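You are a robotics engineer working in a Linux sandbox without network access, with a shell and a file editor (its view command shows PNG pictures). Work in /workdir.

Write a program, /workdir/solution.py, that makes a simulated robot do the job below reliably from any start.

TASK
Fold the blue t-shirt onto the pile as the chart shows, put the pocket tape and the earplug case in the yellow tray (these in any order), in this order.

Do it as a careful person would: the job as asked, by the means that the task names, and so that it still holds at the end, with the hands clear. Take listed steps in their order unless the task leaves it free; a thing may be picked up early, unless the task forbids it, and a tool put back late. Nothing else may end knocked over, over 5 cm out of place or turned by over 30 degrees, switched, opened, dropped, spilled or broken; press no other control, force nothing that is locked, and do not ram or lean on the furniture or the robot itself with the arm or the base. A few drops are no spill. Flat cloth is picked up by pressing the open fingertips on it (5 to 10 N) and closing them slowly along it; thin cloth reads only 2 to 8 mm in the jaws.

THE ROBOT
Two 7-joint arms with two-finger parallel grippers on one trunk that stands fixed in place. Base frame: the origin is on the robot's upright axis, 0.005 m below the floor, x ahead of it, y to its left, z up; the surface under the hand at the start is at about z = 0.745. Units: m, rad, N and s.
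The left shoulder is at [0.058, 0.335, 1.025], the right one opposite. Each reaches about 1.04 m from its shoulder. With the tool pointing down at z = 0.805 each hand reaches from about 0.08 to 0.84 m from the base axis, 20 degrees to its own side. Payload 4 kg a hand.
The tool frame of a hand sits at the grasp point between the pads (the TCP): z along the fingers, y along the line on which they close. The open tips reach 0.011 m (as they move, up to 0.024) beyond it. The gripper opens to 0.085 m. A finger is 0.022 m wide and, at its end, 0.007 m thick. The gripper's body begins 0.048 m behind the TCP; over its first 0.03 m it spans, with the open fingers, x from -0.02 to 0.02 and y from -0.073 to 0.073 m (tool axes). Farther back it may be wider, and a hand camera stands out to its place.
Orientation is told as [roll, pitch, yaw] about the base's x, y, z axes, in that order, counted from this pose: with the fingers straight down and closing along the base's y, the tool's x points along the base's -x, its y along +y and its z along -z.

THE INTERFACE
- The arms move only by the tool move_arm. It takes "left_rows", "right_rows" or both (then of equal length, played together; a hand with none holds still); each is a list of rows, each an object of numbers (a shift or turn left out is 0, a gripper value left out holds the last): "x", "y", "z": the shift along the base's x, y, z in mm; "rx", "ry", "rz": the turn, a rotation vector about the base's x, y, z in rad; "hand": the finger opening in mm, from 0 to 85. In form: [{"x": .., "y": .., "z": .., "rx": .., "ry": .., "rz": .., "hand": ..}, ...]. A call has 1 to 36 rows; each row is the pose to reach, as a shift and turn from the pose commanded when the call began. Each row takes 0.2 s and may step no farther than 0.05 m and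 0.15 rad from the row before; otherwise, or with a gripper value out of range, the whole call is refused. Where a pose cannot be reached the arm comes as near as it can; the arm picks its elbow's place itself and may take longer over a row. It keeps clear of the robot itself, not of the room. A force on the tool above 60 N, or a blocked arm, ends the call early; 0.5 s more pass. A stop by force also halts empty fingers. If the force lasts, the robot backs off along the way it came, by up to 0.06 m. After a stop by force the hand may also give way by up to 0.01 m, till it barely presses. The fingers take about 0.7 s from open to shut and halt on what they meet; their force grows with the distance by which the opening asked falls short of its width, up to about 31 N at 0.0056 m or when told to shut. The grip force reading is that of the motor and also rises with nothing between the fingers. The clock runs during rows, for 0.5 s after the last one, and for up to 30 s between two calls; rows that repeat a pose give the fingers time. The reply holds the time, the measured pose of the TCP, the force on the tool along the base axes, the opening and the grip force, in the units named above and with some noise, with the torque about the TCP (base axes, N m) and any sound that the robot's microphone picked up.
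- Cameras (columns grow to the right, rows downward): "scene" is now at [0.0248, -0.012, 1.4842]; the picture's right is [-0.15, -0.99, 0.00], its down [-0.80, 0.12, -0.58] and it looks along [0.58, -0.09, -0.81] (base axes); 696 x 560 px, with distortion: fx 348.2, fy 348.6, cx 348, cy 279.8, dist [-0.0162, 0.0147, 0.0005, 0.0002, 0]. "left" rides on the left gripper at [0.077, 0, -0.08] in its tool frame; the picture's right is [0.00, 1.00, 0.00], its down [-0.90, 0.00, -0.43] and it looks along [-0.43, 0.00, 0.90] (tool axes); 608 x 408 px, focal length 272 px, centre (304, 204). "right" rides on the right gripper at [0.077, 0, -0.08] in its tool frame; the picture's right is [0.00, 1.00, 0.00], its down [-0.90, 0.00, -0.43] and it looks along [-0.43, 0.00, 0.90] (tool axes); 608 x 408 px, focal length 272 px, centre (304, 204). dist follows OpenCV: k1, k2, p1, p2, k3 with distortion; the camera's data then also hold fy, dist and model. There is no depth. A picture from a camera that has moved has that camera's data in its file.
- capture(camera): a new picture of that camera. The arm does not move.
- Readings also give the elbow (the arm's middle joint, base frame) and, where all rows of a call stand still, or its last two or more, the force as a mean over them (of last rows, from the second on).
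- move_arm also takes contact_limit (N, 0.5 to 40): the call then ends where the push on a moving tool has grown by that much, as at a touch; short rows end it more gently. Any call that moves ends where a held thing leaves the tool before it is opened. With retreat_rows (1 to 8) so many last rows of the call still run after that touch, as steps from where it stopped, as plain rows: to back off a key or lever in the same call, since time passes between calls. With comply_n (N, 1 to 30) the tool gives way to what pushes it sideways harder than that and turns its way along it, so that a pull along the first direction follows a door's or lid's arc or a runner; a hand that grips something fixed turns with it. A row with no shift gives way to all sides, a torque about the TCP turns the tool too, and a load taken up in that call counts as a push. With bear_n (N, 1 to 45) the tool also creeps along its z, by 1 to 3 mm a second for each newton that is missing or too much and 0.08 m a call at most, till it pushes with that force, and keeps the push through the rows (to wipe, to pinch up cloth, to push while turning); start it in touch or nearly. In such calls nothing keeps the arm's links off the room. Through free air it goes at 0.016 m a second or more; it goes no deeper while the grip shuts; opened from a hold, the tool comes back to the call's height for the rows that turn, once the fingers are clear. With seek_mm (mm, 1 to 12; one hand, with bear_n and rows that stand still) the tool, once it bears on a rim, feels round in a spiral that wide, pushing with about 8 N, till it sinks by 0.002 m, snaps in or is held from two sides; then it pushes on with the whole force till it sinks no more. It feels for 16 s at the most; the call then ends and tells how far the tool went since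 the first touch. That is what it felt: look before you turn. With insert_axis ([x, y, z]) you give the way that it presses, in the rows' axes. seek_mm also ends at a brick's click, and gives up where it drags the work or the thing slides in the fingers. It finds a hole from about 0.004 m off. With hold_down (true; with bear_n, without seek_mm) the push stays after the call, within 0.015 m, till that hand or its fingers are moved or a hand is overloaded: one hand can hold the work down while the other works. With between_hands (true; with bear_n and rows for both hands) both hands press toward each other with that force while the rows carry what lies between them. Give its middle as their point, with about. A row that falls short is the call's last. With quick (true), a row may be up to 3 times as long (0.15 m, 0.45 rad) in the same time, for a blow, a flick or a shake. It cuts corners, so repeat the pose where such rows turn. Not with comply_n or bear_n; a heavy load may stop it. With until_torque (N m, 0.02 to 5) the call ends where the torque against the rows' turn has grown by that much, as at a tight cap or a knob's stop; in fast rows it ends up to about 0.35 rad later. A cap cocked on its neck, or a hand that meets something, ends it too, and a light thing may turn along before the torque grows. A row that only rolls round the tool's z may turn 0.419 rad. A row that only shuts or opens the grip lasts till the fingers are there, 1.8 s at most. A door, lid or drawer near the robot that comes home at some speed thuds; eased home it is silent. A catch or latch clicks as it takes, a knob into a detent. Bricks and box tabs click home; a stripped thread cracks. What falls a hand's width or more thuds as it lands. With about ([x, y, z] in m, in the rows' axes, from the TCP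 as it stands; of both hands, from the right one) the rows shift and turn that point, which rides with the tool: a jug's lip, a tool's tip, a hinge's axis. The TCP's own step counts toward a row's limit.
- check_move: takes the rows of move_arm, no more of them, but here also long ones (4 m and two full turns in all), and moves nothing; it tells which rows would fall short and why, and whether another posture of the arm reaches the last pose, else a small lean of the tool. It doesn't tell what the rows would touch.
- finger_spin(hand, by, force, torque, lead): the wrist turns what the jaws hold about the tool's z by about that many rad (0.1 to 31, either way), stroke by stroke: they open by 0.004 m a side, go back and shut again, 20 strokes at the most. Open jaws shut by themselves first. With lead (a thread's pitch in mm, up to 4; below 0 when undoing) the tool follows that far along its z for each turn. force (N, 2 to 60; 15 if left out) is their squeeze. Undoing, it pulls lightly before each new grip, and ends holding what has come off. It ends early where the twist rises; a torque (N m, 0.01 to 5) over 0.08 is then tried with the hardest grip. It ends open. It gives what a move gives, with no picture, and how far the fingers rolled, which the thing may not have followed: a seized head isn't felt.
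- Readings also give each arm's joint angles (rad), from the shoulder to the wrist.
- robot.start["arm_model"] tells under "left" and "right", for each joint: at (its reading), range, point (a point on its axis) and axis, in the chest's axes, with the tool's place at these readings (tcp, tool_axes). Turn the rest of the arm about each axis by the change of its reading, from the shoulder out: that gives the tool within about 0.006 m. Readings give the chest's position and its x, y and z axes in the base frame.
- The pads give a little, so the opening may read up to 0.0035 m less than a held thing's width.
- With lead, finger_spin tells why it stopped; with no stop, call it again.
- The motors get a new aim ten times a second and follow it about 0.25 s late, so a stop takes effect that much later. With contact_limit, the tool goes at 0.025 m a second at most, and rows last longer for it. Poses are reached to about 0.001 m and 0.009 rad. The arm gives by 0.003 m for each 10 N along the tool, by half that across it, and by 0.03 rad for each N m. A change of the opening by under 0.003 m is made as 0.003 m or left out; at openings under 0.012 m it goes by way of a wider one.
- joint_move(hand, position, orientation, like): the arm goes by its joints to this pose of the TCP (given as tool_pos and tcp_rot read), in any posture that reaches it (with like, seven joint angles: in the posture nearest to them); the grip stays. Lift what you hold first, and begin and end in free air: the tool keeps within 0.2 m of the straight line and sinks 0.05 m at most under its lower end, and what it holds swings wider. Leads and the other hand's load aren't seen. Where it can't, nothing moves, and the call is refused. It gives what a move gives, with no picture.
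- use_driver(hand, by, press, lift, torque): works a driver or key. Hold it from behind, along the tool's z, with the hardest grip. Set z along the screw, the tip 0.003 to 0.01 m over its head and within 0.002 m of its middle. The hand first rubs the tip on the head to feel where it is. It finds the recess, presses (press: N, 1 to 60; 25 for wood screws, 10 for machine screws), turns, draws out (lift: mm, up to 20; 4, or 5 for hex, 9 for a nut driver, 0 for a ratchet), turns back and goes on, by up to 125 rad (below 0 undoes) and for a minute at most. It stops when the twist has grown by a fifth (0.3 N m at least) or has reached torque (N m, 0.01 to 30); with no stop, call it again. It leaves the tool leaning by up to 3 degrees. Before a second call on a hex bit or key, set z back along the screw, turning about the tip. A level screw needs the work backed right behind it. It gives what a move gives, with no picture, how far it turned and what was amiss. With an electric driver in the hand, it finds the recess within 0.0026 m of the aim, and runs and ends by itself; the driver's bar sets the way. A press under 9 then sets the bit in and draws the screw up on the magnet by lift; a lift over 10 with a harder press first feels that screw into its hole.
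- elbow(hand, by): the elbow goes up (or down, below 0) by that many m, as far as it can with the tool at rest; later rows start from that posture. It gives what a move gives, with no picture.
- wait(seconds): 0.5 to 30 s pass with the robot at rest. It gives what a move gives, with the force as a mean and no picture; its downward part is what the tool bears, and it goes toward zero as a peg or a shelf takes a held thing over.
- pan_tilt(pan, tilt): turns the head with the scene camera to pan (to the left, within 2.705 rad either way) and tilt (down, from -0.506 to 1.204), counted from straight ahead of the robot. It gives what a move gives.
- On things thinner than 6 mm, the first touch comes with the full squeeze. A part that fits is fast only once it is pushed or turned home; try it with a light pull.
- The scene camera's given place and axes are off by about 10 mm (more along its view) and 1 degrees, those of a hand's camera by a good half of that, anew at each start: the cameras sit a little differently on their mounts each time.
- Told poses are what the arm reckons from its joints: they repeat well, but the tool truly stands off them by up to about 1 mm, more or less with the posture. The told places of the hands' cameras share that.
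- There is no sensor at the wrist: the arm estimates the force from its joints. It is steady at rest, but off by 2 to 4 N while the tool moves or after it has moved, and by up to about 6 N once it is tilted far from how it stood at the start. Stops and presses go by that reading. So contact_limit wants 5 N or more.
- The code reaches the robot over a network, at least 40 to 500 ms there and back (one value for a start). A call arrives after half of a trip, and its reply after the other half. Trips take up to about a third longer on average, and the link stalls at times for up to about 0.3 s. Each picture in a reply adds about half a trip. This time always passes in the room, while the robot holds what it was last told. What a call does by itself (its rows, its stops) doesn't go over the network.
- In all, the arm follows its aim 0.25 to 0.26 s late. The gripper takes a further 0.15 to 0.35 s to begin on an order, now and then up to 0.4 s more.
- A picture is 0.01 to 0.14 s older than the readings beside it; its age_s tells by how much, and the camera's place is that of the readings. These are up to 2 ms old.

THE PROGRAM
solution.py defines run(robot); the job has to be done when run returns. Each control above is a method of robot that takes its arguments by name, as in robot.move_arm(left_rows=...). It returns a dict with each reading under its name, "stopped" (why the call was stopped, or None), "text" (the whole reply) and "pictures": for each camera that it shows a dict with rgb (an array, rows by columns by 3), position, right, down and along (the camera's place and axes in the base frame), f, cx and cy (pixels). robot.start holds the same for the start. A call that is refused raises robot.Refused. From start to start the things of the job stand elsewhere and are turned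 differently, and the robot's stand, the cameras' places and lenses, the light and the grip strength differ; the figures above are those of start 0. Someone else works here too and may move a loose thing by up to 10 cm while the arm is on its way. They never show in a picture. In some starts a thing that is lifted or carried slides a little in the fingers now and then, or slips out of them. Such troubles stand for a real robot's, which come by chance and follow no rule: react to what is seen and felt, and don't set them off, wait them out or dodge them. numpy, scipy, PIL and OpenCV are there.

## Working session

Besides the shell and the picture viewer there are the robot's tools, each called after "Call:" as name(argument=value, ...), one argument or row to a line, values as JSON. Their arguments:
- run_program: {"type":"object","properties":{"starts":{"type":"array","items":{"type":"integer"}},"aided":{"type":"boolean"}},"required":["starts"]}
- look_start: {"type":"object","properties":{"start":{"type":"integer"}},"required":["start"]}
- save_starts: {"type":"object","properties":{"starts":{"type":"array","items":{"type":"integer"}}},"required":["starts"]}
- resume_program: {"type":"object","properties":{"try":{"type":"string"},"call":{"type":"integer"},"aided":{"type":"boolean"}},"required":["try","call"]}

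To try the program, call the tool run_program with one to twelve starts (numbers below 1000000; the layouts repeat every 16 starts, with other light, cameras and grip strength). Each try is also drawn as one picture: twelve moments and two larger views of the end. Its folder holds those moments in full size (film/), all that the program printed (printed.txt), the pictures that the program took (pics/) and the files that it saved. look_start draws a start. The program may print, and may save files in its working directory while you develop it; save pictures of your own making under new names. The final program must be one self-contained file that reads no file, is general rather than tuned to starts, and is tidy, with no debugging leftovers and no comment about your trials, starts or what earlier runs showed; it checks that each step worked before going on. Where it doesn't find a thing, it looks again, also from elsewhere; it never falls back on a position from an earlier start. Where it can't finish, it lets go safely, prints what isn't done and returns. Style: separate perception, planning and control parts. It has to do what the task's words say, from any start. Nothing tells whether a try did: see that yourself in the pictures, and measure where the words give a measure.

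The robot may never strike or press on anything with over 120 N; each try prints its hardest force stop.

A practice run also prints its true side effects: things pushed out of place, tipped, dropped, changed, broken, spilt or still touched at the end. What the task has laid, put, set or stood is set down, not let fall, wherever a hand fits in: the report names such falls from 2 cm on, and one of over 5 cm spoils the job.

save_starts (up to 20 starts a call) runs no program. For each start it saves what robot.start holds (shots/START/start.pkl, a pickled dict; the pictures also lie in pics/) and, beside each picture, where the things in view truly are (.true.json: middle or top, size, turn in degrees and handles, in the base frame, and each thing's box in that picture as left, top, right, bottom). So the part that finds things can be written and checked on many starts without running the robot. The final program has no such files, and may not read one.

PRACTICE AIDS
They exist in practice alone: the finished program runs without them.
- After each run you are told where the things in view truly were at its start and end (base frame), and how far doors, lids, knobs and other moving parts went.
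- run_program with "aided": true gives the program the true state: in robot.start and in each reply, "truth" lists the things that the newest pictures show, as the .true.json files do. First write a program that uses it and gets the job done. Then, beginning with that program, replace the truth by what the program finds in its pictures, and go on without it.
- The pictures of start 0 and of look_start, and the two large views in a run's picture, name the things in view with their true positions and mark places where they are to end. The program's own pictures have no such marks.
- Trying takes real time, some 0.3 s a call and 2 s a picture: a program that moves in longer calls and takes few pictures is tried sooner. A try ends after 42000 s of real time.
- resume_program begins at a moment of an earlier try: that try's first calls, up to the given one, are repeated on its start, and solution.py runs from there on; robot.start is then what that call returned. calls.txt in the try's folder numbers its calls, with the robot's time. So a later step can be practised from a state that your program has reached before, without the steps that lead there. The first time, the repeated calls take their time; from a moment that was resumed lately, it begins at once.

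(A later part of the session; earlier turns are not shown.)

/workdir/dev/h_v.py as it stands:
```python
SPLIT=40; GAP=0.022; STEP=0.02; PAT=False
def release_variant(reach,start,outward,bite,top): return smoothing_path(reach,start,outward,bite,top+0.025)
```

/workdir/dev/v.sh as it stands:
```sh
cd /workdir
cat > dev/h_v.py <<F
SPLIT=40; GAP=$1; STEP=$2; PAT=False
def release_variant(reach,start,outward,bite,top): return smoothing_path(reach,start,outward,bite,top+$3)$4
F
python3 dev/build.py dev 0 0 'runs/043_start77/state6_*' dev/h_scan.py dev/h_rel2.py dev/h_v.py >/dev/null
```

```bash
cd /workdir && cat src/f_job.py
```

```text
# ======================================================================================
# The job: each step looks, plans, acts and checks
# ======================================================================================

class TrayWork:
    """Handles the tray and the two small things, with the left hand."""

    def __init__(self, arms, scene):
        self.arms, self.scene, self.reach = arms, scene, arms.reach["left"]
        self.tray_home = None

    def make_room(self):
        """Sets the tray and the small things behind the lane in which the shirt is folded."""
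        scene, table = self.scene, self.scene.table
        behind = scene.lane()[1] + 0.065
        self.slide_tray(table.point(behind + 0.15, 0.085), [hull(scene.shirt.outline)])
        for thing in sorted((TAPE, CASE), key=lambda t: -table.from_front(scene.boxes[t].middle)):
            self.park(thing, behind)

    def park(self, thing, from_front):
        scene, table = self.scene, self.scene.table
        for _ in range(5):
            closing = self.pick_up(thing)
            spot = parking_place(scene.boxes[thing], closing, table, from_front, scene.footprints(thing))
            self.put_down(thing, spot.middle, table.away, 0.0)
            if np.linalg.norm(scene.locate(thing).middle - spot.middle) < 0.015:
                return
        raise Unfinished(f"the {thing.name} could not be set aside")

    def fill_tray(self):
        """Brings the tray back to its place and lays the two things in it, one at each end."""
        scene = self.scene
        self.arms.rest("right")
        if self.tray_home is not None:
            scene.locate(TAPE)
            scene.locate(CASE)
            self.slide_tray(self.tray_home)
        for _ in range(8):
            tray = scene.locate(TRAY)
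            thing = next((t for t in (TAPE, CASE) if not lies_in_tray(scene.locate(t), tray)), None)
            if thing is None:
                return
            along = tray.along * np.sign(tray.along @ scene.table.away)
            self.pick_up(thing)
            self.put_down(thing, tray.middle + along * (0.034 if thing == CASE else -0.034), left_of(along), TRAY_FLOOR)
        raise Unfinished(f"the {thing.name} does not come to lie in the tray")

    def pick_up(self, thing):
        """Grips a thing where it lies; gives the line along which the fingers closed."""
        arms, scene = self.arms, self.scene
        for _ in range(5):
            box = scene.locate(thing)
            closing = choose_closing(box, scene.footprints(thing))
            size = np.ptp(box.corners() @ closing)
            grip = Pose(at_height(box.middle, scene.ground + 0.005 - tip_shortening(size)),
                        self.reach.heading_along(box.middle, left_of(closing)), min(OPEN, size + 0.02))
            arms.travel({"left": grip.moved(up=0.05, opening=OPEN)})
            close = find_thing(arms.view("left"), thing, scene.ground, box.middle, 0.1, tolerance=0.6)
            if not close or np.linalg.norm(close.middle - box.middle) > 0.008:
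                continue
            grip = grip.moved(closing * ((close.middle - box.middle) @ closing))
            if arms.follow({"left": [grip.moved(up=0.04), grip]}, step=0.005, contact_limit=8):
                arms.set_opening("left", size - 0.012)
                if arms.width("left") > size - 0.009:
                    return closing
                arms.set_opening("left", grip.opening)
        raise Unfinished(f"the {thing.name} could not be gripped")

    def put_down(self, thing, place, closing, floor):
        """Carries the held thing low to a place and sets it down; if that is blocked, back where it was."""
        arms = self.arms
        start, opening = arms.pose["left"], arms.width("left") + 0.014
        end = replace(start, tip=at_height(place, start.tip[2] + floor),
                      heading=self.reach.heading_along(place, left_of(closing)))
        carried = start.tip[2] + TRAY.height + 0.009
        for goal in (end, start):
            path = [replace(pose, tip=at_height(pose.tip, carried)) for pose in (arms.pose["left"], goal)]
            if not arms.follow({"left": path}, step=0.03):
                break
            arms.touch_down("left", goal.moved(up=-0.002))
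            if arms.tip("left")[2] < goal.tip[2] + 0.014:
                break
        arms.set_opening("left", opening)
        self.scene.boxes[thing] = replace(self.scene.boxes[thing], middle=arms.tip("left")[:2])

    def slide_tray(self, target, cloth=()):
        """Slides the tray by its wall to a place, round the other things."""
        arms, scene = self.arms, self.scene
        for _ in range(6):
            tray = scene.locate(TRAY)
            if np.linalg.norm(tray.middle - target) < 0.012:
                return
            route = sliding_route(tray, target, scene.table, [*scene.footprints(TRAY), *cloth])
            grip = tray_grip(self.reach, tray, route, scene.ground)
            arms.travel({"left": grip.moved(up=0.03)})
            if not arms.follow({"left": [grip]}, step=0.005, contact_limit=8):
                continue
            arms.set_opening("left", 0.0)
            if TRAY_WALL / 3 < arms.width("left") < TRAY_WALL * 2:
                if self.tray_home is None:
                    self.tray_home = tray.middle
                held = arms.pose["left"]
                path = [held.moved(place - tray.middle, 0.002) for place in [tray.middle] + route]
                arms.follow({"left": path + [held.moved(target - tray.middle)]}, step=0.02)
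                scene.boxes[TRAY] = replace(tray, middle=tray.middle + (arms.tip("left") - held.tip)[:2])
            arms.set_opening("left", grip.opening)
        raise Unfinished("the tray could not be moved")


class ShirtWork:
    """Folds the shirt as the chart shows and turns it over onto the pile, with both hands."""

    def __init__(self, arms, scene):
        self.arms, self.scene = arms, scene
        self.pile_home = None

    def fold_near_side(self):
        """The near side goes in; on the way the shirt is drawn toward the robot, into the lane."""
        scene, flat = self.scene, self.scene.shirt
        remaining = flat.sides[1] - (flat.neck() + flat.sides.mean()) / 2 + scene.pile.width / 2 - SAG

        def prepare():
            shirt = scene.shirt
            ends = np.array([shirt.point(along, shirt.sides[1] - remaining) for along in (shirt.bottom, shirt.top)])
            return scene.table.from_front(ends).min() - scene.lane()[0]
        self.fold(NEAR_FOLD, remaining, prepare)

    def fold_far_side(self):
        def prepare():
            self.slide_shirt(margin=0.135, leftmost=0.29, plies=1)
            return 0.0
        self.fold(FAR_FOLD, self.scene.pile.width + 0.006, prepare)

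    def fold_hem_up(self):
        """The shirt goes left for the left hand to reach its hem, then right for the right one to reach its collar."""
        scene, strip = self.scene, self.scene.shirt

        def prepare():
            self.slide_shirt(margin=0.003, leftmost=0.39, plies=2)
            return way_into_reach(self.arms.reach["right"], scene.shirt)
        self.fold(HEM_FOLD, strip.top - (strip.bottom + strip.shoulders() - HEM_SETBACK) / 2, prepare)

    def fold(self, fold, remaining, prepare):
        """Folds an edge in till so much of the shirt remains; a corner left behind is fetched again.

        `prepare` brings the edge within reach and tells how far to draw the shirt by it."""
        scene, edge = self.scene, fold.edge
        for _ in range(5):
            hands = hands_needed(scene.shirt, edge, remaining)
            if not hands:
                if abs(scene.shirt.edge(*edge.outward) - crease_of(scene.shirt, edge, remaining)) > 0.04:
                    break
                return
            draw = max(0.0, prepare()) if len(hands) == 2 else 0.0
            shirt = scene.shirt
            normal, crease = shirt.point(*edge.outward), crease_of(shirt, edge, remaining) + draw
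            self.carry_over(fold, hands, normal, crease, normal * draw)
            middle = shirt.middle() + normal * (crease - remaining / 2 - shirt.middle() @ normal)
            scene.measure_shirt(middle, 2 * edge.plies)
        raise Unfinished(f"the {edge.name} could not be folded")

    def carry_over(self, fold, hands, normal, crease, draw):
        """One try at taking an edge, drawing the shirt by it and laying it beyond the crease."""
        arms = self.arms
        bites, starts = self.pinch(fold.edge, hands)
        if not bites:
            return
        heights = {h: self.scene.ground + fold.landing_plies[h] * PLY for h in hands}
        paths = {h: fold_path(arms.reach[h], starts[h].moved(draw), normal, crease, heights[h] + PLY, fold.roundness)
                 for h in hands}
        if not self.lift(bites, starts, {h: paths[h][fold.drawn_at] for h in hands}, draw):
            return
        paths = {h: path[fold.drawn_at + 1:] for h, path in paths.items()}
        if fold.edge is HEM:
            arms.move({h: path[:-2] for h, path in paths.items()}, step=0.04)
            shifts = self.aim_hem({h: mirrored(bites[h].corner + draw, normal) + 2 * crease * normal for h in hands})
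            paths = {h: [pose.moved(shifts[h]) for pose in path[-2:]] for h, path in paths.items()}
        arms.move(paths, step=0.04)
        self.release(bites, {h: mirrored(bites[h].outward, normal) for h in hands}, heights)

    def aim_hem(self, planned):
        """Looks at the shoulders past the carried hem; tells how far each of its corners has to shift."""
        shirt, wanted = self.scene.shirt, dict(planned)
        for hand, corner in planned.items():
            expected = corner + shirt.up * HEM_SETBACK
            outline = self.scene.close_outline(hand, corner, 2)
            shoulder = corner_near(outline, expected, shirt.point(0.7, HEM.corners[hand][1]), 0.05)
            if shoulder is not None:
                wanted[hand] = corner + shoulder - expected
        return landing_corrections(planned, wanted, shirt.up)

    def pinch(self, edge, hands):
        """Takes the corners of an edge; gives the bites and the poses in which they shut, or nothing."""
        arms, scene = self.arms, self.scene
        wanted = {h: choose_bite(arms.reach[h], scene.shirt, edge, h, scene.ground) for h in hands}
        above = {h: wanted[h].open_pose(arms.reach[h], scene.ground).moved(up=0.06, opening=OPEN) for h in hands}
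        if edge.crossed_arms and len(hands) == 2:
            arms.travel({"right": above["right"]}, WIDE_SWIVEL)
            arms.travel({"left": above["left"]})
        else:
            arms.travel(above)
        held, starts, missed = {}, {}, []
        for depth in edge.depths:
            if missed:
                self.lay_back({h: held.pop(h) for h in missed}, starts)
                arms.move({h: [above[h]] for h in missed})
            bites = {h: scene.refit(h, replace(wanted[h], depth=depth)) for h in hands if h not in held}
            poses = {h: bite and bite.open_pose(arms.reach[h], scene.ground) for h, bite in bites.items()}
            if not all(poses.values()):
                break
            starts.update(self.scoop(bites, poses))
            held.update(bites)
            missed = [h for h, bite in bites.items() if not bite.fills(arms.width(h))]
            if not missed:
                return held, starts
        if held:
            self.lay_back(held, starts)
        return None, None

    def scoop(self, bites, poses):
        """Presses the open fingertips down, shuts them along the table and lifts a little."""
        arms = self.arms
        arms.move({h: [pose.moved(up=up) for up in (0.04, 0.02, 0.01, 0.0)] for h, pose in poses.items()})
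        arms.press(bites, 7)
        arms.move({h: bite.closing_path(arms.pose[h]) for h, bite in bites.items()}, bear_n=7)
        shut = {hand: arms.pose[hand] for hand in bites}
        arms.squeeze(bites)
        arms.follow({h: [pose.moved(up=0.015)] for h, pose in shut.items()}, step=0.008)
        arms.squeeze(bites)
        return shut

    def lift(self, bites, starts, goals, draw):
        """Raises the gripped edge and draws the shirt along; if a corner slips, lays it back and tells so."""
        arms = self.arms
        arrived = arms.follow({h: [goal.moved(-draw), goal] for h, goal in goals.items()}, step=0.035)
        if arrived and all(bite.fills(arms.width(h) * 1.4) for h, bite in bites.items()):
            return True
        hand = next(iter(bites))
        share = np.clip((arms.tip(hand) - starts[hand].tip)[:2] @ draw / (draw @ draw + 1e-9), 0, 1)
        self.lay_back(bites, {h: start.moved(draw * share) for h, start in starts.items()})
        return False

    def lay_back(self, bites, starts):
        self.arms.move({h: [starts[h].moved(up=bite.plies * PLY)] for h, bite in bites.items()}, step=0.02)
        self.release(bites, {h: bite.outward for h, bite in bites.items()},
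                     {h: self.scene.ground + STROKE_HEIGHT[bite.plies] for h, bite in bites.items()})

    def release(self, bites, directions, heights):
        arms = self.arms
        arms.open_hands({h: bite.plies * PLY + 0.012 for h, bite in bites.items()})
        arms.move({h: smoothing_path(arms.reach[h], arms.pose[h], directions[h], bite, heights[h])
                   for h, bite in bites.items()}, step=0.02)

    def slide_shirt(self, margin, leftmost, plies):
        """Draws the shirt left by its collar till that is at y = `leftmost`, or `margin` from the table's end."""
        scene, table = self.scene, self.scene.table
        for tolerance in (0.015, 0.02, 0.03, 0.04):
            shirt = scene.shirt
            distance = min(table.from_left(shirt.collar()) - margin, leftmost - shirt.collar()[1])
            if distance < tolerance:
                return
            spot = shirt.point(shirt.top - 0.045, (shirt.neck() + centroid(shirt.outline) @ shirt.right) / 2)
            self.arms.drag("left", spot, scene.ground + PLY, table.left * distance, 0.06, force=6)
            scene.measure_shirt(shirt.middle() + table.left * distance, plies)
        raise Unfinished("the shirt does not slide")

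    def bring_shoulders_into_reach(self):
        """Draws the folded shirt to the right by its crease, if the right hand could only take it at a slant."""
        arms, scene, shirt = self.arms, self.scene, self.scene.shirt
        distance = way_into_reach(arms.reach["right"], shirt)
        if distance > 0.03:
            shift = -scene.table.left * distance
            arms.drag("right", shirt.bottom_middle() + shirt.up * 0.06, scene.ground + 4 * PLY, shift, OPEN, force=6)
            scene.measure_shirt(shirt.middle() + shift, 4)

    def draw_pile_near(self):
        """Slides the pile next to the folded shirt, where both hands reach it."""
        scene, table = self.scene, self.scene.table
        self.bring_shoulders_into_reach()
        self.arms.rest("left")
        self.pile_home = pile = scene.measure_pile(scene.pile.middle())
        beside, front = table.from_left(scene.shirt.outline).max() + 0.045, max(0.01, scene.lane()[0] - 0.025)
        for tolerance in (0.025, 0.025, 0.035, 0.05):
            shift = table.left * (table.from_left(pile.outline).min() - beside)
            shift -= table.away * (table.from_front(pile.outline).min() - front)
            if np.linalg.norm(shift) < tolerance:
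                return
            self.arms.drag("right", pile.middle() + unit(shift) * 0.07, scene.pile_top + 0.002, shift, OPEN, force=8)
            pile = scene.measure_pile(pile.middle() + shift)
        raise Unfinished("the pile does not slide")

    def turn_onto_pile(self):
        """Lifts the shirt by its shoulders, lays it print up on the pile and strokes the shoulders flat."""
        arms, scene, pile = self.arms, self.scene, self.scene.pile
        outward = {"left": unit(pile.point(1, -0.12)), "right": unit(pile.point(1, 0.12))}
        landing = crease_landing(scene.shirt, pile)
        for _ in range(5):
            bites, starts = self.pinch(SHOULDERS, HANDS)
            if bites:
                paths = {h: turn_over_path(starts[h], scene.shirt, landing, pile.up, scene.pile_top) for h in HANDS}
                if self.lift(bites, starts, {h: paths[h][0] for h in HANDS}, np.zeros(2)):
                    arms.move({h: paths[h][1:] for h in HANDS}, step=0.035)
                    self.release(bites, outward, dict.fromkeys(HANDS, scene.pile_top + 7 * PLY))
                    self.pat_flat()
                    return self.check_stack()
            scene.measure_shirt(scene.shirt.middle(), 4)
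            self.bring_shoulders_into_reach()
        raise Unfinished("the folded shirt could not be lifted")

    def pat_flat(self):
        start, *pats = patting_path(self.arms.reach["right"], self.scene.pile, self.scene.pile_top)
        self.arms.rest("left")
        self.arms.travel({"right": start})
        self.arms.follow({"right": pats}, step=0.012)

    def check_stack(self):
        """The shirt has to add next to nothing to the pile's outline and to show its print where the pile did."""
        scene = self.scene
        pile, pile_print = scene.pile, scene.pile_print
        if overhang(scene.measure_pile(pile.middle(), 4), pile) > 0.025:
            raise Unfinished("the shirt does not lie square on the pile")
        if pile_print is not None:
            if scene.pile_print is None or np.linalg.norm(scene.pile_print - pile_print) > 0.035:
                raise Unfinished("the shirt does not show its print as the pile does")

    def push_pile_back(self):
        """Pushes the pile to where it stood, stretch by stretch, looking at it after each."""
        arms, scene, home = self.arms, self.scene, self.pile_home
        if home is None:
            return
        arms.rest("left")
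        middle = scene.pile.middle()
        for tolerance in (0.02,) * 5 + (0.03, 0.04, 0.04):
            pile = scene.measure_pile(middle, 4)
            if np.linalg.norm(home.middle() - pile.middle()) < tolerance and pile.up @ home.up > np.cos(0.4):
                return
            (start, *push), pushed = plan_push(arms.reach["right"], pile, home, scene.ground)
            arms.travel({"right": start.moved(up=0.08)})
            if arms.follow({"right": [start]}, step=0.005, contact_limit=8):
                arms.follow({"right": push}, step=0.018)
                middle = pushed
        raise Unfinished("the pile is not back in its place")


def attempt(aim, steps, arms, scene):
    """Runs steps in turn; if one fails, sets down what is held and says what is not done."""
    try:
        for step in steps:
            step()
        return True
    except (Unfinished, arms.robot.Refused) as trouble:
        print(f"Not done: {aim}: {trouble}.")
        arms.let_go(scene.ground)
        return False


def run(robot):
    arms = Arms(robot)
    scene = Scene(arms)
    tray, shirt = TrayWork(arms, scene), ShirtWork(arms, scene)
    folding = [tray.make_room, shirt.fold_near_side, shirt.fold_far_side, shirt.fold_hem_up,
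               shirt.draw_pile_near, shirt.turn_onto_pile]
    if attempt("folding the shirt and filling the tray", [scene.survey], arms, scene):
        attempt("folding the shirt onto the pile", folding, arms, scene)
        attempt("putting the pile back", [shirt.push_pile_back], arms, scene)
        attempt("putting the tape and the case in the tray", [tray.fill_tray], arms, scene)
    attempt("taking the hands clear", [lambda: arms.rest(*HANDS)], arms, scene)
```

```bash
cd /workdir && cat src/a_head.py src/d_control.py src/e_scene.py && cat dev/h_rel2.py
```

```text
"""Folds a t-shirt onto its pile, then puts the pocket tape and the earplug case in the tray.

Both hands meet only over the front left of the table. So the tray and the small things
are set aside, the shirt is folded there and the pile is drawn next to it; the pile and
the tray go back to their places before the tray is filled.
"""
from dataclasses import dataclass, replace
from itertools import chain

import cv2
import numpy as np
from scipy import ndimage
from scipy.optimize import least_squares
from scipy.spatial.transform import Rotation

HANDS = ("left", "right")
UP = np.array([0.0, 0.0, 1.0])
NOMINAL_GROUND = 0.745


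class Unfinished(Exception):
    """A step did not work and cannot be made good."""


def vec(*values):
    return np.array(values, float)


def unit(v):
    return np.asarray(v, float) / np.linalg.norm(v)


def toward(angle):
    """The level unit vector at this bearing."""
    return vec(np.cos(angle), np.sin(angle))


def bearing(v):
    return float(np.arctan2(v[1], v[0]))


def left_of(v):
    return vec(-v[1], v[0])


def wrap(angle, period=2 * np.pi):
    return (angle + period / 2) % period - period / 2


def at_height(xy, z):
    """Level points, one or many, with a height added."""
    xy = np.asarray(xy, float)[..., :2]
    return np.concatenate([xy, np.full(xy.shape[:-1] + (1,), z)], axis=-1)


def turn(rotvec):
    return Rotation.from_rotvec(rotvec).as_matrix()


def turn_between(first, second):
    """The rotation vector that takes one orientation to another."""
    return Rotation.from_matrix(second @ first.T).as_rotvec()


# ======================================================================================
# Control: moving the hands, touching and looking
# ======================================================================================

POINTING_DOWN = np.diag([-1.0, 1.0, -1.0])
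ROWS_PER_CALL = 36
SWIVEL, WIDE_SWIVEL = 0.6, 1.4
CLEAR_HEIGHT = NOMINAL_GROUND + 0.105


class Arms:
    """Drives the robot through poses and keeps its latest readings."""

    def __init__(self, robot):
        self.robot = robot
        self.reading = start = robot.start
        self.reach = {h: Reach(start["arm_model"][h], vec(*start["chest position"])) for h in HANDS}
        self.mount = {h: find_mount(start["pictures"][h]) for h in HANDS}
        self.pose = {h: Pose(self.tip(h), bearing(self.frame(h)[1][:, 0])) for h in HANDS}

    def frame(self, hand):
        axes = Rotation.from_euler("xyz", self.reading[hand + "_tcp_rot"]).as_matrix() @ POINTING_DOWN
        return vec(*self.reading[hand + "_tool_pos"]), axes

    def tip(self, hand):
        tcp, axes = self.frame(hand)
        return tcp + axes[:, 2] * TIP_BEYOND_TCP

    def width(self, hand):
        return self.reading[hand + "_width"]

    def view(self, camera):
        return View(self.robot.capture(camera=camera)["pictures"][camera], self.mount.get(camera))

    def turn_head(self, pan):
        self.reading = self.robot.pan_tilt(pan=pan, tilt=0.95)

    def swing_to(self, hand, pose, swivel=SWIVEL):
        """Goes by the joints to a pose in free air; tells whether there was a way."""
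        reach = self.reach[hand]
        tcp, axes = reach.tool_frame(pose)
        angles = Rotation.from_matrix(axes @ POINTING_DOWN).as_euler("xyz")
        try:
            self.reading = self.robot.joint_move(hand=hand, position=tcp.tolist(), orientation=angles.tolist(),
                                                 like=reach.posture(pose, swivel).tolist())
        except self.robot.Refused:
            return False
        self.pose[hand] = replace(pose, tip=self.tip(hand), opening=self.pose[hand].opening)
        return not self.reading["stopped"]

    def posture_error(self, hand, swivel):
        wanted = self.reach[hand].posture(self.pose[hand], swivel)
        return np.abs(wanted - self.reading[hand + "_joint angles"]).max()

    def play(self, rows, **options):
        """Runs rows of poses till a call stops or falls short; gives the rows that are left."""
        while rows:
            part, hands = rows[:ROWS_PER_CALL], list(rows[0])
            shifts = {hand + "_rows": [self.row(hand, poses[hand]) for poses in part] for hand in hands}
            self.reading = self.robot.move_arm(**shifts, **options)
            misses = [max(np.linalg.norm(poses[h].tip - self.tip(h)) for h in hands) for poses in part]
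            arrived = not self.reading["stopped"] and misses[-1] < (0.03 if "bear_n" in options else 0.012)
            reached = len(part) - 1 - (0 if arrived else int(np.argmin(misses[::-1])))
            self.pose.update({hand: replace(part[reached][hand], tip=self.tip(hand)) for hand in hands})
            if not arrived:
                return rows[reached:]
            rows = rows[ROWS_PER_CALL:]
        return []

    def follow(self, paths, step=0.045, **options):
        """Moves hands together through their poses; tells whether they got to the end."""
        return not self.play(self.subdivided(paths, step), **options)

    def move(self, paths, step=0.045, **options):
        """Moves hands to the end of their paths, even if one loses what it holds on the way."""
        rows = self.subdivided(paths, step)
        for _ in range(3):
            rows = self.play(rows, **options)
            if not rows:
                return
            if "left the tool" not in (self.reading["stopped"] or ""):
                break
        raise Unfinished(f"a move fell short ({self.reading['stopped'] or 'out of reach'})")

    def subdivided(self, paths, step):
        """The paths cut into rows that neither step nor turn too far."""
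        rows, last = [], {hand: self.pose[hand] for hand in paths}
        for goals in zip(*paths.values()):
            goals = {hand: self.unwound(hand, last[hand], goal) for hand, goal in zip(paths, goals)}
            count = 1
            while True:
                part = [{h: last[h].blend(goals[h], k / count) for h in paths} for k in range(count + 1)]
                stride = max(self.stride(h, [poses[h] for poses in part], step) for h in paths)
                if stride <= 1:
                    break
                count = max(count + 1, int(count * stride))
            rows, last = rows + part[1:], goals
        return rows

    def unwound(self, hand, last, goal):
        """The goal with its heading counted on from the last one, not passing the wrist's stop."""
        swing = wrap(goal.heading - last.heading)
        if abs(swing) > 1.2:
            before, after = (self.reach[hand].bearing_of(pose.tip) for pose in (last, goal))
            swing = after + wrap(goal.heading - after) - before - wrap(last.heading - before)
        return replace(goal, heading=last.heading + swing)

    def stride(self, hand, poses, step):
        frames = [self.reach[hand].tool_frame(pose) for pose in poses]
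        return max(max(np.linalg.norm(b[0] - a[0]) / step, np.linalg.norm(turn_between(a[1], b[1])) / 0.125)
                   for a, b in zip(frames, frames[1:]))

    def row(self, hand, pose):
        (tcp, axes), (goal, goal_axes) = self.frame(hand), self.reach[hand].tool_frame(pose)
        values = [*(goal - tcp) * 1000, *turn_between(axes, goal_axes), pose.opening * 1000]
        return dict(zip(("x", "y", "z", "rx", "ry", "rz", "hand"), map(float, values)))

    def travel(self, goals, swivel=SWIVEL):
        """Takes empty hands to their goals, over all that is on the table and with the elbows outward."""
        def raised(pose):
            return pose.moved(up=max(0.0, CLEAR_HEIGHT - pose.tip[2]))
        arrived = self.follow({h: [raised(self.pose[h]), raised(goal)] for h, goal in goals.items()})
        astray = [h for h in goals if not arrived or self.posture_error(h, swivel) > 0.6]
        for _ in range(2):
            astray = [h for h in astray if not self.swing_to(h, raised(goals[h]), swivel)]
        for hand in astray:
            if not arrived or self.posture_error(hand, swivel) > 1.5:
                self.start_afresh(hand, raised(goals[hand]), swivel)
        if not arrived or any(goal.tip[2] < CLEAR_HEIGHT for goal in goals.values()):
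            self.move({hand: [raised(goal), goal] for hand, goal in goals.items()})

    def start_afresh(self, hand, goal, swivel):
        """Unwinds a twisted arm at its rest pose and comes from there."""
        rest = self.reach[hand].rest_pose()
        self.follow({hand: [rest]})
        self.swing_to(hand, rest)
        self.follow({hand: [goal]})
        self.swing_to(hand, goal, swivel)

    def rest(self, *hands):
        self.travel({hand: self.reach[hand].rest_pose() for hand in hands})

    def touch_down(self, hand, goal):
        """Goes gently down to a pose; gives the height of a touch on the way, once it is felt twice."""
        touched = np.inf
        while not self.follow({hand: [goal]}, step=0.004, contact_limit=6):
            if touched - self.tip(hand)[2] < 0.003:
                return touched
            touched = self.tip(hand)[2]
        return None

    def feel_surface(self, hand, spot, expected):
        """The height of the surface at a spot, felt with the shut fingertips."""
        start = Pose(at_height(spot, expected + 0.04), 0.0, 0.0)
        self.travel({hand: start})
        height = self.touch_down(hand, start.moved(up=-0.085))
        if height is None:
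            raise Unfinished("there is no surface where one was seen")
        return height

    def press(self, hands, force):
        """Bears down with the fingertips till what is under them gives no more."""
        for _ in range(4):
            before = {hand: self.pose[hand] for hand in hands}
            self.move({hand: [pose] * 3 for hand, pose in before.items()}, bear_n=force)
            if all(pose.tip[2] - self.tip(hand)[2] < 0.0035 for hand, pose in before.items()):
                return

    def drag(self, hand, spot, height, shift, opening, force):
        """Slides cloth along by pressing two fingertips on it."""
        reach = self.reach[hand]
        pose = Pose(at_height(spot, height), reach.heading_along(spot, shift), opening)
        self.travel({hand: reach.resting(pose, height + 0.002)})
        self.press([hand], force)
        self.move({hand: [self.pose[hand].moved(shift)]}, step=0.018, bear_n=force)

    def squeeze(self, hands):
        """Shuts the fingers anew till they grip hard: on soft cloth they may halt early."""
        for eased in (0.0035, 0.0065, 0.0035):
            weak = [hand for hand in hands if self.reading[hand + "_grip_force"] < 15]
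            if weak:
                self.follow({h: [replace(self.pose[h], opening=gap) for gap in (eased, 0.0)] for h in weak})

    def set_opening(self, hand, opening):
        self.follow({hand: [replace(self.pose[hand], opening=opening)] * 2})

    def open_hands(self, openings):
        """Opens the fingers and waits till they are there."""
        for _ in range(3):
            self.follow({hand: [replace(self.pose[hand], opening=gap)] * 2 for hand, gap in openings.items()})
            if all(self.width(hand) > gap - 0.004 for hand, gap in openings.items()):
                return
        raise Unfinished("the fingers do not open")

    def let_go(self, ground):
        """Lowers what the hands hold till it rests, and opens them."""
        hands = [h for h in HANDS if self.reading[h + "_grip_force"] > 3 and self.width(h) > LEAST_GRIP[1]]
        if hands:
            lowered = {h: [self.reach[h].resting(self.pose[h], ground + 0.005)] for h in hands}
            self.follow(lowered, step=0.01, contact_limit=6)
        for hand in hands:
            self.set_opening(hand, min(OPEN, self.width(hand) + 0.025))



# ======================================================================================
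# Looking about: where to hold the cameras, and what is known of the table
# ======================================================================================

PILE_GUESS = 0.04


class Scene:
    """The latest knowledge of the table and of the things on it."""

    def __init__(self, arms):
        self.arms = arms
        self.ground = NOMINAL_GROUND
        self.table = self.shirt = self.pile = self.pile_top = self.pile_print = None
        self.boxes = {}

    def look(self, height, lean, **places):
        """Views from the named hands, each with its camera this high over its place."""
        self.arms.travel({h: viewing_pose(at_height(xy, self.ground + height), lean) for h, xy in places.items()})
        return [self.arms.view(hand) for hand in places]

    def wide_views(self):
        """Views of the table from one place after another."""
        for hand in HANDS:
            yield from self.look(0.48, 0.4, **{hand: self.arms.reach[hand].shoulder[:2] + vec(0.45, -0.1)})
        self.arms.rest(*HANDS)
        for pan in (0.3, -0.6, -0.15):
            self.arms.turn_head(pan)
            yield self.arms.view("scene")

    def search(self, name, find, views=()):
        """What `find` makes of the first view that shows it; after the given views it takes new ones."""
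        for view in chain(views, self.wide_views()):
            found = find(view)
            if found is not None:
                return found
        raise Unfinished(f"the {name} is not to be seen")

    def survey(self):
        """Finds the shirt, the table, the pile and the small things, and feels the two heights."""
        arms = self.arms
        for hand in HANDS:
            arms.swing_to(hand, arms.reach[hand].rest_pose())
        overview = arms.view("scene")
        rough = self.search("spread shirt", lambda view: find_flat_shirt(view, self.ground), [overview])
        if rough.up[1] < 0.7:
            raise Unfinished("the shirt does not lie with its collar to the left")
        self.feel_ground(rough)
        views = self.measure_table_and_shirt(rough)

        self.pile_top = self.ground + PILE_GUESS
        middle = self.search("pile", lambda view: find_pile_middle(view, self.pile_top, self.shirt), views[1:])
        pile = self.measure_pile(middle)
        self.pile_top = arms.feel_surface("right", pile.middle() - pile.up * 0.06, self.pile_top + 0.01)
        self.measure_pile(pile.middle())
        arms.rest("right")
        for thing in (TAPE, CASE, TRAY):
            self.locate(thing, [views[0], overview])

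    def feel_ground(self, rough):
        """Touches the bare table between its front edge and the shirt's body."""
        for height, along in ((0.4, 0.2), (0.47, 0.1), (0.33, 0.25)):
            view, = self.look(height, 0.2, right=rough.point(rough.bottom + along, rough.sides[0] - 0.075))
            edge = find_front_edge(view, self.ground, rough)
            if edge is not None:
                self.ground = self.arms.feel_surface("right", edge + rough.right * 0.06, self.ground)
                return
        raise Unfinished("the table's edge is not to be seen")

    def measure_table_and_shirt(self, rough):
        """Measures both from four views; gives the two that were taken over the front edge."""
        middle = rough.middle()
        ends = {"left": middle + rough.up * 0.24, "right": middle - rough.up * 0.22}
        for height, back in ((0.46, 0.3), (0.5, 0.36), (0.42, 0.25)):
            near = self.look(height, 0.3, **{h: ends[h] - vec(back, 0) for h in HANDS})
            far = self.look(0.44, 0.75, **{h: ends[h] - vec(0.04, 0) for h in HANDS})
            self.shirt = Garment(self.cloth_outline(near + far, self.ground + PLY, middle))
            self.table = find_table(*near, self.ground, self.shirt)
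            if self.table:
                return near
        raise Unfinished("the table's corner is not to be seen")

    def cloth_outline(self, views, height, inside, radius=0.6, cell=0.002):
        """The outline of the cloth at or nearest to a point."""
        outlines = [o for o in find_outlines(views, is_blue, height, inside, radius, cell) if area(o) > 0.002]
        if not outlines:
            raise Unfinished("there is no cloth where it should lie")
        return min(outlines, key=lambda outline: distance_to(outline, inside))

    def measure_shirt(self, middle, plies):
        """Measures the shirt from above, and also from farther out if it reaches out of sight."""
        up, height, views = self.shirt.up, self.ground + plies * PLY * 0.7, []
        for lean in (0.3, 0.7):
            views += self.look(0.46, lean, left=middle + up * 0.2, right=middle - up * 0.2 - vec(0.04, 0))
            self.shirt = Garment(self.cloth_outline(views, height, middle), up)
            if in_sight(views, self.shirt.outline + vec(0.01, 0), height):
                break
        return self.shirt

    def measure_pile(self, middle, plies=0):
        """The outline and the print of the pile, with so many plies of the shirt on it."""
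        views = self.look(0.5, 0.4, right=middle - vec(0.05, 0))
        outline = self.cloth_outline(views, self.pile_top + (plies - 2) * PLY, middle, 0.35, 0.0015)
        self.pile = Garment(outline, self.pile.up if self.pile else self.table.away)
        self.pile_print = find_print(views[0], self.pile, self.pile_top + 1.5 * plies * PLY)
        return self.pile

    def close_outline(self, hand, place, plies):
        """The cloth's outline round a place, as the hand that hovers there sees it."""
        return self.cloth_outline([self.arms.view(hand)], self.ground + plies * PLY * 0.7, place, 0.12, 0.0007)

    def refit(self, hand, bite):
        return bite.fitted(self.close_outline(hand, (bite.anchor + bite.corner) / 2, bite.plies), 0.05)

    def locate(self, thing, views=()):
        """Looks at a thing from above, and searches for it if it is not where it was."""
        def find_roughly(view):
            return find_thing(view, thing, self.ground, self.table.point(0.35, 0.3), 0.45, tolerance=0.6)
        for tolerance in (0.25, 0.25, 0.6, 0.6):
            guess = self.boxes.pop(thing, None) or self.search(thing.name, find_roughly, views)
            view, = self.look(0.3, 0.2, left=guess.middle)
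            box, views = find_thing(view, thing, self.ground, guess.middle, 0.25, tolerance), ()
            if box:
                self.boxes[thing] = box
                if np.linalg.norm(box.middle - guess.middle) < 0.05:
                    return box
        raise Unfinished(f"the {thing.name} is not to be seen")

    def footprints(self, without):
        return [box.corners() for thing, box in self.boxes.items() if thing != without]

    def lane(self):
        """From how far to how far behind the front edge the folded shirt is to lie."""
        front = max(0.015, 0.355 - self.table.point(0, 0.7)[0])
        return front, front + self.pile.width

def run(robot):
    spy=Spy(robot); spy.ground=0.74; spy.tag='r'
    job=pickle.loads(zlib.decompress(base64.b64decode(STATE[0][1])))
    arms=job.arms; arms.robot=spy; arms.reading=spy.wait(seconds=0.5); pile=job.scene.pile; top=job.scene.pile_top
    for h in HANDS:
        hd,tilt,lean=Rotation.from_matrix(arms.frame(h)[1]@np.diag([1.0,-1,-1])).as_euler('ZXY')

        arms.pose[h]=Pose(arms.tip(h),hd,0.0,lean=-lean if h=='right' else 0.0)
    outward={'left':unit(pile.point(1,-0.12)),'right':unit(pile.point(1,0.12))}
    bite=Bite(None,None,None,0.104,4)
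    loc=lambda p:np.round(np.column_stack([(np.array(p)[:,:2]-pile.middle())@np.column_stack([pile.up,pile.right]),np.array(p)[:,2]-top])*1e3).astype(int).tolist()
    def report(name):
        t=spy.truth['blue t-shirt']; print(name,'tip',loc([arms.tip('right')]),'F',arms.reading['right_force'],'mid',loc([t['centre']]),'neck',loc([t['neck']]),'corners',loc(t['corners']))
    pass
    arms.open_hands(dict.fromkeys(HANDS,GAP))
    paths={h:release_variant(arms.reach[h],arms.pose[h],outward[h],bite,top) for h in HANDS}
    rows=arms.subdivided(paths,STEP)
    for i in range(0,len(rows),SPLIT):
        arms.play(rows[i:i+SPLIT])
    if PAT: job.work.pat_flat()
    else: arms.rest('left')
    g=job.scene.measure_pile(pile.middle(),4); report('end'); print('tips',loc([at_height(farthest(g.outline,pile.up+s*0.25*pile.right),top) for s in (-1,1)]))
```

```bash
cd /workdir && cat src/b_perception.py; cat dev/build.py; cat dev/h_scan.py; cat dev/h_film.py
```

```text
# ======================================================================================
# Perception: from pictures to outlines and places in the base frame
# ======================================================================================

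WORK_MIDDLE, WORK_RADIUS = vec(0.7, -0.25), 0.8
CAMERA_IN_TOOL = vec(0.077, 0.0, -0.08)
CAMERA_AXES_IN_TOOL = np.array([[0, 1, 0], [-0.9021, 0, -0.4316], [-0.4316, 0, 0.9021]])


@dataclass
class Mount:
    """How a hand camera sits off its told place, and the pixels of the open fingertips."""
    shift: np.ndarray
    roll: float
    tips: np.ndarray


def match_edges(image, edges, search):
    """The shift in pixels that best lays some straight edges on those of an image."""
    slope_x, slope_y = cv2.Sobel(image, -1, 1, 0), cv2.Sobel(image, -1, 0, 1)
    score, zoom = 0, 4
    for edge in edges:
        normal = left_of(unit(edge[-1] - edge[0]))
        slope = (slope_x * normal[0] + slope_y * normal[1]).astype(np.float32)
        patches = [cv2.getRectSubPix(slope, (2 * search + 1,) * 2, p.tolist()) for p in edge]
        score = score + np.log(np.linalg.norm(np.mean(patches, axis=0), axis=-1) + 0.05)
    score = cv2.resize(score, None, fx=zoom, fy=zoom, interpolation=cv2.INTER_CUBIC)
    row, column = np.unravel_index(score.argmax(), score.shape)
    return (vec(column, row) + 0.5) / zoom - 0.5 - search


def find_mount(picture):
    """Calibrates a hand camera on the edges of the wide open fingertips in its picture."""
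    face, inner, outer, tip = 0.010, 0.0425, 0.0505, 0.0097
    ends = [((face, inner + 0.001, tip), (face, outer - 0.001, tip)),
            ((face - 0.001, inner, tip), (face - 0.013, inner, tip)),
            ((face, outer, tip - 0.001), (face, outer, tip - 0.010)),
            ((-face, inner, tip - 0.003), (-face, inner, tip - 0.020))]
    edges = np.array([[np.linspace(a, b, 12) * vec(1, side, 1) for a, b in ends] for side in (-1, 1)])

    def pixels(points, error):
        ray = (points - CAMERA_IN_TOOL - error[:3]) @ CAMERA_AXES_IN_TOOL.T @ turn(UP * error[3])
        return ray[..., :2] / ray[..., 2:] * picture["f"] + vec(picture["cx"], picture["cy"]) - 0.5

    middles, error = edges.mean(axis=(1, 2)), np.zeros(4)
    for blur, search in ((2.5, 45), (1.5, 20), (1.0, 5)):
        image = cv2.GaussianBlur(np.log(picture["rgb"].astype(np.float32) + 12), (0, 0), blur)
        found = pixels(middles, error) + [match_edges(image, finger, search) for finger in pixels(edges, error)]
        error = least_squares(lambda e: (pixels(middles, e) - found).ravel(), error).x
    return Mount(error[:3], error[3], pixels(edges[:, 0, 0], error))


class View:
    """One picture with the geometry of its camera."""

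    def __init__(self, picture, mount=None):
        self.rgb = cv2.GaussianBlur(picture["rgb"].astype(np.float32), (0, 0), 0.6)
        self.place = vec(*picture["position"])
        self.axes = np.array([picture["right"], picture["down"], picture["along"]], float)
        self.focal = vec(picture["f"], picture.get("fy", picture["f"]))
        self.centre = vec(picture["cx"], picture["cy"]) - 0.5
        self.distortion = picture.get("dist", np.zeros(5))
        self.mount = mount
        if mount:
            self.place = self.place + self.axes.T @ CAMERA_AXES_IN_TOOL @ mount.shift
            self.axes = turn(UP * mount.roll).T @ self.axes

    def colours(self, points):
        """The colours at a grid of points, and which of the points are in sight."""
        ray = (points - self.place) @ self.axes.T
        depth = np.maximum(ray[..., 2], 0.01)
        x, y = np.clip(ray[..., 0] / depth, -2, 2), np.clip(ray[..., 1] / depth, -2, 2)
        k1, k2, p1, p2, k3 = self.distortion
        r2 = x * x + y * y
        gain = 1 + r2 * (k1 + r2 * (k2 + r2 * k3))
        u = (x * gain + 2 * p1 * x * y + p2 * (r2 + 2 * x * x)) * self.focal[0] + self.centre[0]
        v = (y * gain + 2 * p2 * x * y + p1 * (r2 + 2 * y * y)) * self.focal[1] + self.centre[1]
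        rows, columns = self.rgb.shape[:2]
        seen = (ray[..., 2] > 0.01) & (u > 0) & (u < columns - 1) & (v > 0) & (v < rows - 1)
        if self.mount:
            (u1, v1), (u2, v2) = self.mount.tips
            seen &= (v < min(v1, v2) - 6) | ((u > u1 + 15) & (u < u2 - 15))
        return cv2.remap(self.rgb, u.astype(np.float32), v.astype(np.float32), cv2.INTER_LINEAR), seen


def excess(first, second):
    return (first - second) / (first + second + 12)


def is_blue(r, g, b):
    return (excess(b, r) > 0.17) & (excess(b, g) > 0.07)


def is_red(r, g, b):
    return (excess(r, g) > 0.27) & (excess(g, b) < 0.25)


def is_green(r, g, b):
    return (excess(g, r) > 0.17) & (excess(g, b) > 0.07)


def is_yellow(r, g, b):
    return (excess(g, b) > 0.25) & (excess(r, g) > -0.03)


def find_outlines(views, colour, height, middle, radius, cell):
    """Outlines of the patches of a colour on a level plane, largest first.

    Each cell of the plane is taken from the view that sees it most steeply."""
    steps = np.arange(-radius, radius, cell)
    grid = at_height(np.stack(np.meshgrid(steps, steps), axis=-1) + middle, height)
    mask, best = np.zeros(grid.shape[:2], bool), np.zeros(grid.shape[:2])
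    for view in views:
        rgb, seen = view.colours(grid)
        steepness = seen * (view.place[2] - height) / np.linalg.norm(grid - view.place, axis=-1)
        mask = np.where(steepness > best, colour(*np.moveaxis(rgb, -1, 0)), mask)
        best = np.maximum(best, steepness)
    mask = cv2.medianBlur(mask.astype(np.uint8), 3)
    contours = cv2.findContours(mask, cv2.RETR_EXTERNAL, cv2.CHAIN_APPROX_NONE)[0]
    return sorted((c[:, 0] * cell - radius + middle for c in contours if len(c) > 8), key=area, reverse=True)


def in_sight(views, points, height):
    """Whether each of the points shows in at least one of the views."""
    return np.any([view.colours(at_height(points[None], height))[1] for view in views], axis=0).all()


def area(outline):
    return cv2.contourArea(outline.astype(np.float32))


def centroid(outline):
    moments = cv2.moments((outline * 1000).astype(np.float32))
    return vec(moments["m10"], moments["m01"]) / moments["m00"] / 1000


def distance_to(outline, point):
    """How far a point lies outside an outline; below zero inside."""
    return -cv2.pointPolygonTest(outline.astype(np.float32), point.tolist(), True)


def hull(*point_sets):
    return cv2.convexHull(np.vstack(point_sets).astype(np.float32))[:, 0].astype(float)


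def farthest(outline, direction):
    """The point where an outline reaches farthest in a direction."""
    reach = outline @ unit(direction)
    return outline[reach > reach.max() - 0.001].mean(axis=0)


def corner_near(outline, place, direction, within):
    """The corner of an outline that points in a direction and lies near a place, or None."""
    near = outline[np.linalg.norm(outline - place, axis=1) < within]
    return farthest(near, direction) if len(near) >= 20 else None


def square_directions(outline):
    """The four directions along which most of an outline runs."""
    cell = np.median(np.abs(np.diff(outline, axis=0)).max(axis=1))
    chords = np.roll(outline, int(0.08 / cell), axis=0) - outline
    angles = np.arctan2(chords[:, 1], chords[:, 0])
    trials = np.arange(0, np.pi / 2, 0.002)
    votes = np.exp(-0.5 * (wrap(angles - trials[:, None], np.pi / 2) / 0.05) ** 2).sum(axis=1)
    return [toward(trials[votes.argmax()] + k * np.pi / 2) for k in range(4)]


class Garment:
    """The outline of a flat or folded shirt; `up` points to its collar, `right` across it."""

    def __init__(self, outline, collar_side=None):
        self.outline = outline
        directions = square_directions(outline)
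        if collar_side is None:
            self.up = -max(directions, key=self.straight_length)
        else:
            self.up = max(directions, key=lambda d: d @ collar_side)
        self.right = -left_of(self.up)
        along = outline @ self.up
        self.top = along.max()
        self.bottom = np.median(along[along < along.min() + 0.03])
        self.length = self.top - self.bottom
        self.sides = self.sides_between(self.bottom + 0.03, self.bottom + 0.28)
        self.width = self.sides[1] - self.sides[0]

    def straight_length(self, direction):
        """How much of the outline lies along its very end in this direction."""
        reach = self.outline @ direction
        return np.mean(reach > np.percentile(reach, 99) - 0.008)

    def sides_between(self, low, high):
        """Where the two side edges run in a stretch of the length."""
        along, across = self.outline @ self.up, self.outline @ self.right
        bands = [across[np.abs(along - at) < 0.005] for at in np.arange(low, high, 0.01)]
        return np.median([(band.min(), band.max()) for band in bands if len(band)], axis=0)

    def point(self, along, across):
        return self.up * along + self.right * across

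    def edge(self, along, across):
        """How far the shirt reaches in one of its four directions."""
        return {(1, 0): self.top, (-1, 0): -self.bottom, (0, 1): self.sides[1], (0, -1): -self.sides[0]}[along, across]

    def shoulders(self):
        """Where along the shirt the two corners beside the collar lie."""
        return np.mean([farthest(self.outline, self.point(0.7, side)) for side in (-1, 1)], axis=0) @ self.up

    def neck(self):
        """Where across the shirt the middle between the two points of the collar lies."""
        points = [farthest(self.outline, self.up + side * 0.25 * self.right) for side in (-1, 1)]
        return np.mean(points, axis=0) @ self.right

    def collar(self):
        return self.point(self.top, self.neck())

    def middle(self):
        return self.point((self.top + self.bottom) / 2, self.sides.mean())

    def bottom_middle(self):
        return self.point(self.bottom, self.sides.mean())


def find_flat_shirt(view, ground):
    """The blue patch that is as large as a spread shirt, or None."""
    outlines = find_outlines([view], is_blue, ground, WORK_MIDDLE, WORK_RADIUS, 0.004)
    return Garment(outlines[0]) if outlines and area(outlines[0]) > 0.2 else None


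def find_pile_middle(view, height, shirt):
    """The middle of a broad blue patch beside the shirt, or None."""
    for outline in find_outlines([view], is_blue, height, WORK_MIDDLE, WORK_RADIUS, 0.004):
        if area(outline) > 0.03 and box_around(outline).width > 0.14:
            if distance_to(shirt.outline, centroid(outline)) > 0.03:
                return centroid(outline)
    return None


def find_print(view, garment, height):
    """The middle of the print, which is not blue, on top of a folded shirt; None if it shows none."""
    along, across = np.meshgrid(np.linspace(-0.14, 0.12, 130), np.linspace(-0.1, 0.1, 100))
    points = garment.middle() + garment.point(along[..., None], across[..., None])
    printed = ~is_blue(*np.moveaxis(view.colours(at_height(points, height))[0], -1, 0))
    return points[printed].mean(axis=0) if printed.mean() > 0.05 else None


def overhang(stack, pile):
    """How far the outline of a pile has grown on its worst side."""
    sides = np.column_stack([pile.up, -pile.up, pile.right, -pile.right])
    return np.max(np.percentile(stack.outline @ sides, 97, axis=0) - np.percentile(pile.outline @ sides, 97, axis=0))


@dataclass
class Box:
    """The footprint of a rigid thing; `along` is the direction of its longer side."""
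    middle: np.ndarray
    along: np.ndarray
    length: float
    width: float

    def corners(self):
        a, b = self.along * self.length / 2, left_of(self.along) * self.width / 2
        return self.middle + np.array([a + b, a - b, -a - b, b - a])


def box_around(outline):
    middle, (a, b), degrees = cv2.minAreaRect((outline * 1000).astype(np.float32))
    along = toward(np.radians(degrees if a > b else degrees + 90))
    return Box(vec(*middle) / 1000, along, max(a, b) / 1000, min(a, b) / 1000)


@dataclass(frozen=True)
class Thing:
    name: str
    colour: object
    length: float
    width: float
    height: float
    outline_height: float


TAPE = Thing("pocket tape", is_red, 0.055, 0.050, 0.026, 0.017)
CASE = Thing("earplug case", is_green, 0.046, 0.034, 0.020, 0.013)
TRAY = Thing("yellow tray", is_yellow, 0.160, 0.130, 0.030, 0.030)
TRAY_WALL, TRAY_FLOOR = 0.005, 0.004


def find_thing(view, thing, ground, middle, radius, tolerance=0.25):
    """The footprint of the patch that has a thing's colour and about its size, or None."""
    outlines = find_outlines([view], thing.colour, ground + thing.outline_height, middle, radius, radius / 250)
    for box in map(box_around, outlines):
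        if max(abs(box.length / thing.length - 1), abs(box.width / thing.width - 1)) < tolerance:
            return box
    return None


def lies_in_tray(box, tray):
    return all(distance_to(tray.corners(), corner) < 0.002 for corner in box.corners())


def find_table_edge(view, height, start, outward, span=0.09, search=0.35):
    """The point where the bright top ends, going outward from a point on it."""
    steps, offsets = np.arange(0, search, 0.002), np.linspace(-span, span, 40)
    drops = []
    for skew in np.arange(-0.15, 0.15, 0.01):
        line = offsets[:, None] * (left_of(outward) + skew * outward)
        rgb, seen = view.colours(at_height(start + steps[:, None, None] * outward + line, height))
        slope = ndimage.gaussian_filter1d(np.log(rgb[..., 0] + 10), 1.5, axis=0, order=1)
        drops.append(np.percentile(-slope * ndimage.minimum_filter1d(seen, 13, axis=0), 25, axis=1))
    drops = np.max(drops, axis=0)
    if drops.max() < 0.03:
        return None
    first = np.argmax(drops > max(0.03, 0.3 * drops.max()))
    return start + outward * steps[first + drops[first:first + 6].argmax()]


@dataclass
class Table:
    """The near left corner of the top, and the directions away from the robot and to its left."""
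    corner: np.ndarray
    away: np.ndarray
    left: np.ndarray

    def from_front(self, points):
        return (points - self.corner) @ self.away

    def from_left(self, points):
        return (self.corner - points) @ self.left

    def point(self, from_front, from_left):
        return self.corner + self.away * from_front - self.left * from_left


def find_front_edge(view, height, shirt):
    """The point of the table's front edge that lies below a view, or None."""
    return find_table_edge(view, height, shirt.point(view.place[:2] @ shirt.up, shirt.sides[0] - 0.02), -shirt.right)


def find_table(left_view, right_view, height, shirt):
    """The table from two views above its front edge, or None."""
    front, other = (find_front_edge(view, height, shirt) for view in (left_view, right_view))
    if front is None or other is None:
        return None
    left = unit(front - other)
    away = -left_of(left)
    side = find_table_edge(left_view, height, front + away * 0.11 + left * (shirt.top + 0.05 - front @ shirt.up), left)
    return None if side is None else Table(front + left * ((side - front) @ left), away, left)

"""build.py final | dev FIRST LAST [state.pkl,state.pkl|-] [hook.py ...]   (FIRST is taken from the state's name if one is given)"""
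import sys,glob,base64,zlib,re
src=''.join(open(f).read() for f in sorted(glob.glob('/workdir/src/*.py')))
if sys.argv[1]=='dev':
    st=[]
    if len(sys.argv)>4 and sys.argv[4]!='-':
        for f in sys.argv[4].split(','):
            f,=glob.glob(f); print(f)
            st.append((int(re.search(r'state(\d+)',f)[1]),base64.b64encode(zlib.compress(open(f,'rb').read())).decode()))
    src+=open('/workdir/dev/wrap.py').read()+f'\nFIRST,LAST={sys.argv[2]},{sys.argv[3]}\nSTATE={st!r}\n'
    for f in sys.argv[5:]: src+=open(f).read()
compile(src,'solution.py','exec'); open('/workdir/solution.py','w').write(src)
def scan(job,spy,hand,mid,z):
    tag=spy.tag; spy.k+=1; spy.tag=f'h{spy.k}'
    for d in ((0,0),(0.07,0.02),(-0.01,0.075),(-0.03,-0.05)):
        job.arms.travel({hand:viewing_pose(at_height(mid+d+vec(-0.03,0),z+0.34),lean=0.4)}); job.arms.view(hand)
    spy.tag=tag; spy.say('SCAN',spy.k,mid,z)
def after(job,spy,i):
    if i==6: scan(job,spy,'right',job.scene.pile.middle(),job.scene.pile_top)
def hook(job,spy):
    def shot(name,cams=('left','right')):
        tag=spy.tag; spy.tag='f'+tag[1:]+name; film(job,spy,cams); spy.tag=tag
        t=spy.truth.get('blue t-shirt')
        if t and name=='land': spy.say('LAND',tag,t['own_corners'],t['neck'])
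    scoop,release=ShirtWork.scoop,ShirtWork.release
    def s(self,*a):
        r=scoop(self,*a); shot('scoop'); return r
    def rel(self,*a):
        if spy.tag in('s4','s6'): shot('land')
        return release(self,*a)
    ShirtWork.scoop,ShirtWork.release=s,rel
    variant(job,spy,int(round(spy.start['left_tool_pos'][0]*1e4+spy.start['right_tool_pos'][1]*1e4)))
def variant(job,spy,k): pass
```

```bash
cd /workdir && sh dev/v.sh 0.040 0.02 0.028
```

```text
(no output)
```

Call:
resume_program(
  try="043_start77",
  call=201,
  aided=true,
)

```text
start 77: the program ran to its end; ended at 450 s after 6 calls; force stops 0; side effects: ww tray was pushed out of place; ww pile was pushed out of place; picture: runs/049_start77/film.png
truly, at the start (base frame, m): blue t-shirt middle [0.714, -0.199, 0.752], its own corners (two of the hem, then the upper outer ends) [[0.962, -0.567, 0.752], [0.465, -0.566, 0.752], [0.352, -0.016, 0.751], [1.076, -0.017, 0.751]], the middle of its top edge [0.714, 0.114, 0.751], 100% lying open; pocket tape middle [0.372, 0.381, 0.763], turned -125.0 degrees; yellow tray top [0.519, 0.226, 0.754], turned -90.0 degrees; earplug case middle [0.449, 0.094, 0.76], turned 162.0 degrees; yellow tray middle [0.519, 0.226, 0.765], turned -90.0 degrees
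truly, at the end (base frame, m): blue t-shirt middle [0.515, -0.383, 0.801], its own corners (two of the hem, then the upper outer ends) [[0.656, -0.385, 0.799], [0.579, -0.515, 0.804], [0.551, -0.326, 0.812], [0.537, -0.456, 0.806]], the middle of its top edge [0.679, -0.442, 0.792], 28% lying open; pocket tape middle [0.694, 0.342, 0.763], turned -90.0 degrees; yellow tray top [0.841, 0.36, 0.754], turned -90.0 degrees; earplug case middle [0.693, 0.403, 0.76], turned -90.0 degrees; folded t-shirt middle [0.532, -0.374, 0.779], turned -107.0 degrees; folded t-shirt middle [0.544, -0.378, 0.759], turned -109.0 degrees
end tip [[-77, 24, 338]] F [-0.4, -0.4, -2.1] mid [[-17, 8, 14]] neck [[157, 17, 5]] corners [[-168, -138, 7], [-168, 149, 21], [156, 114, 21], [153, -113, 11]]
tips [[166, -106, 0], [168, 115, 0]]
```

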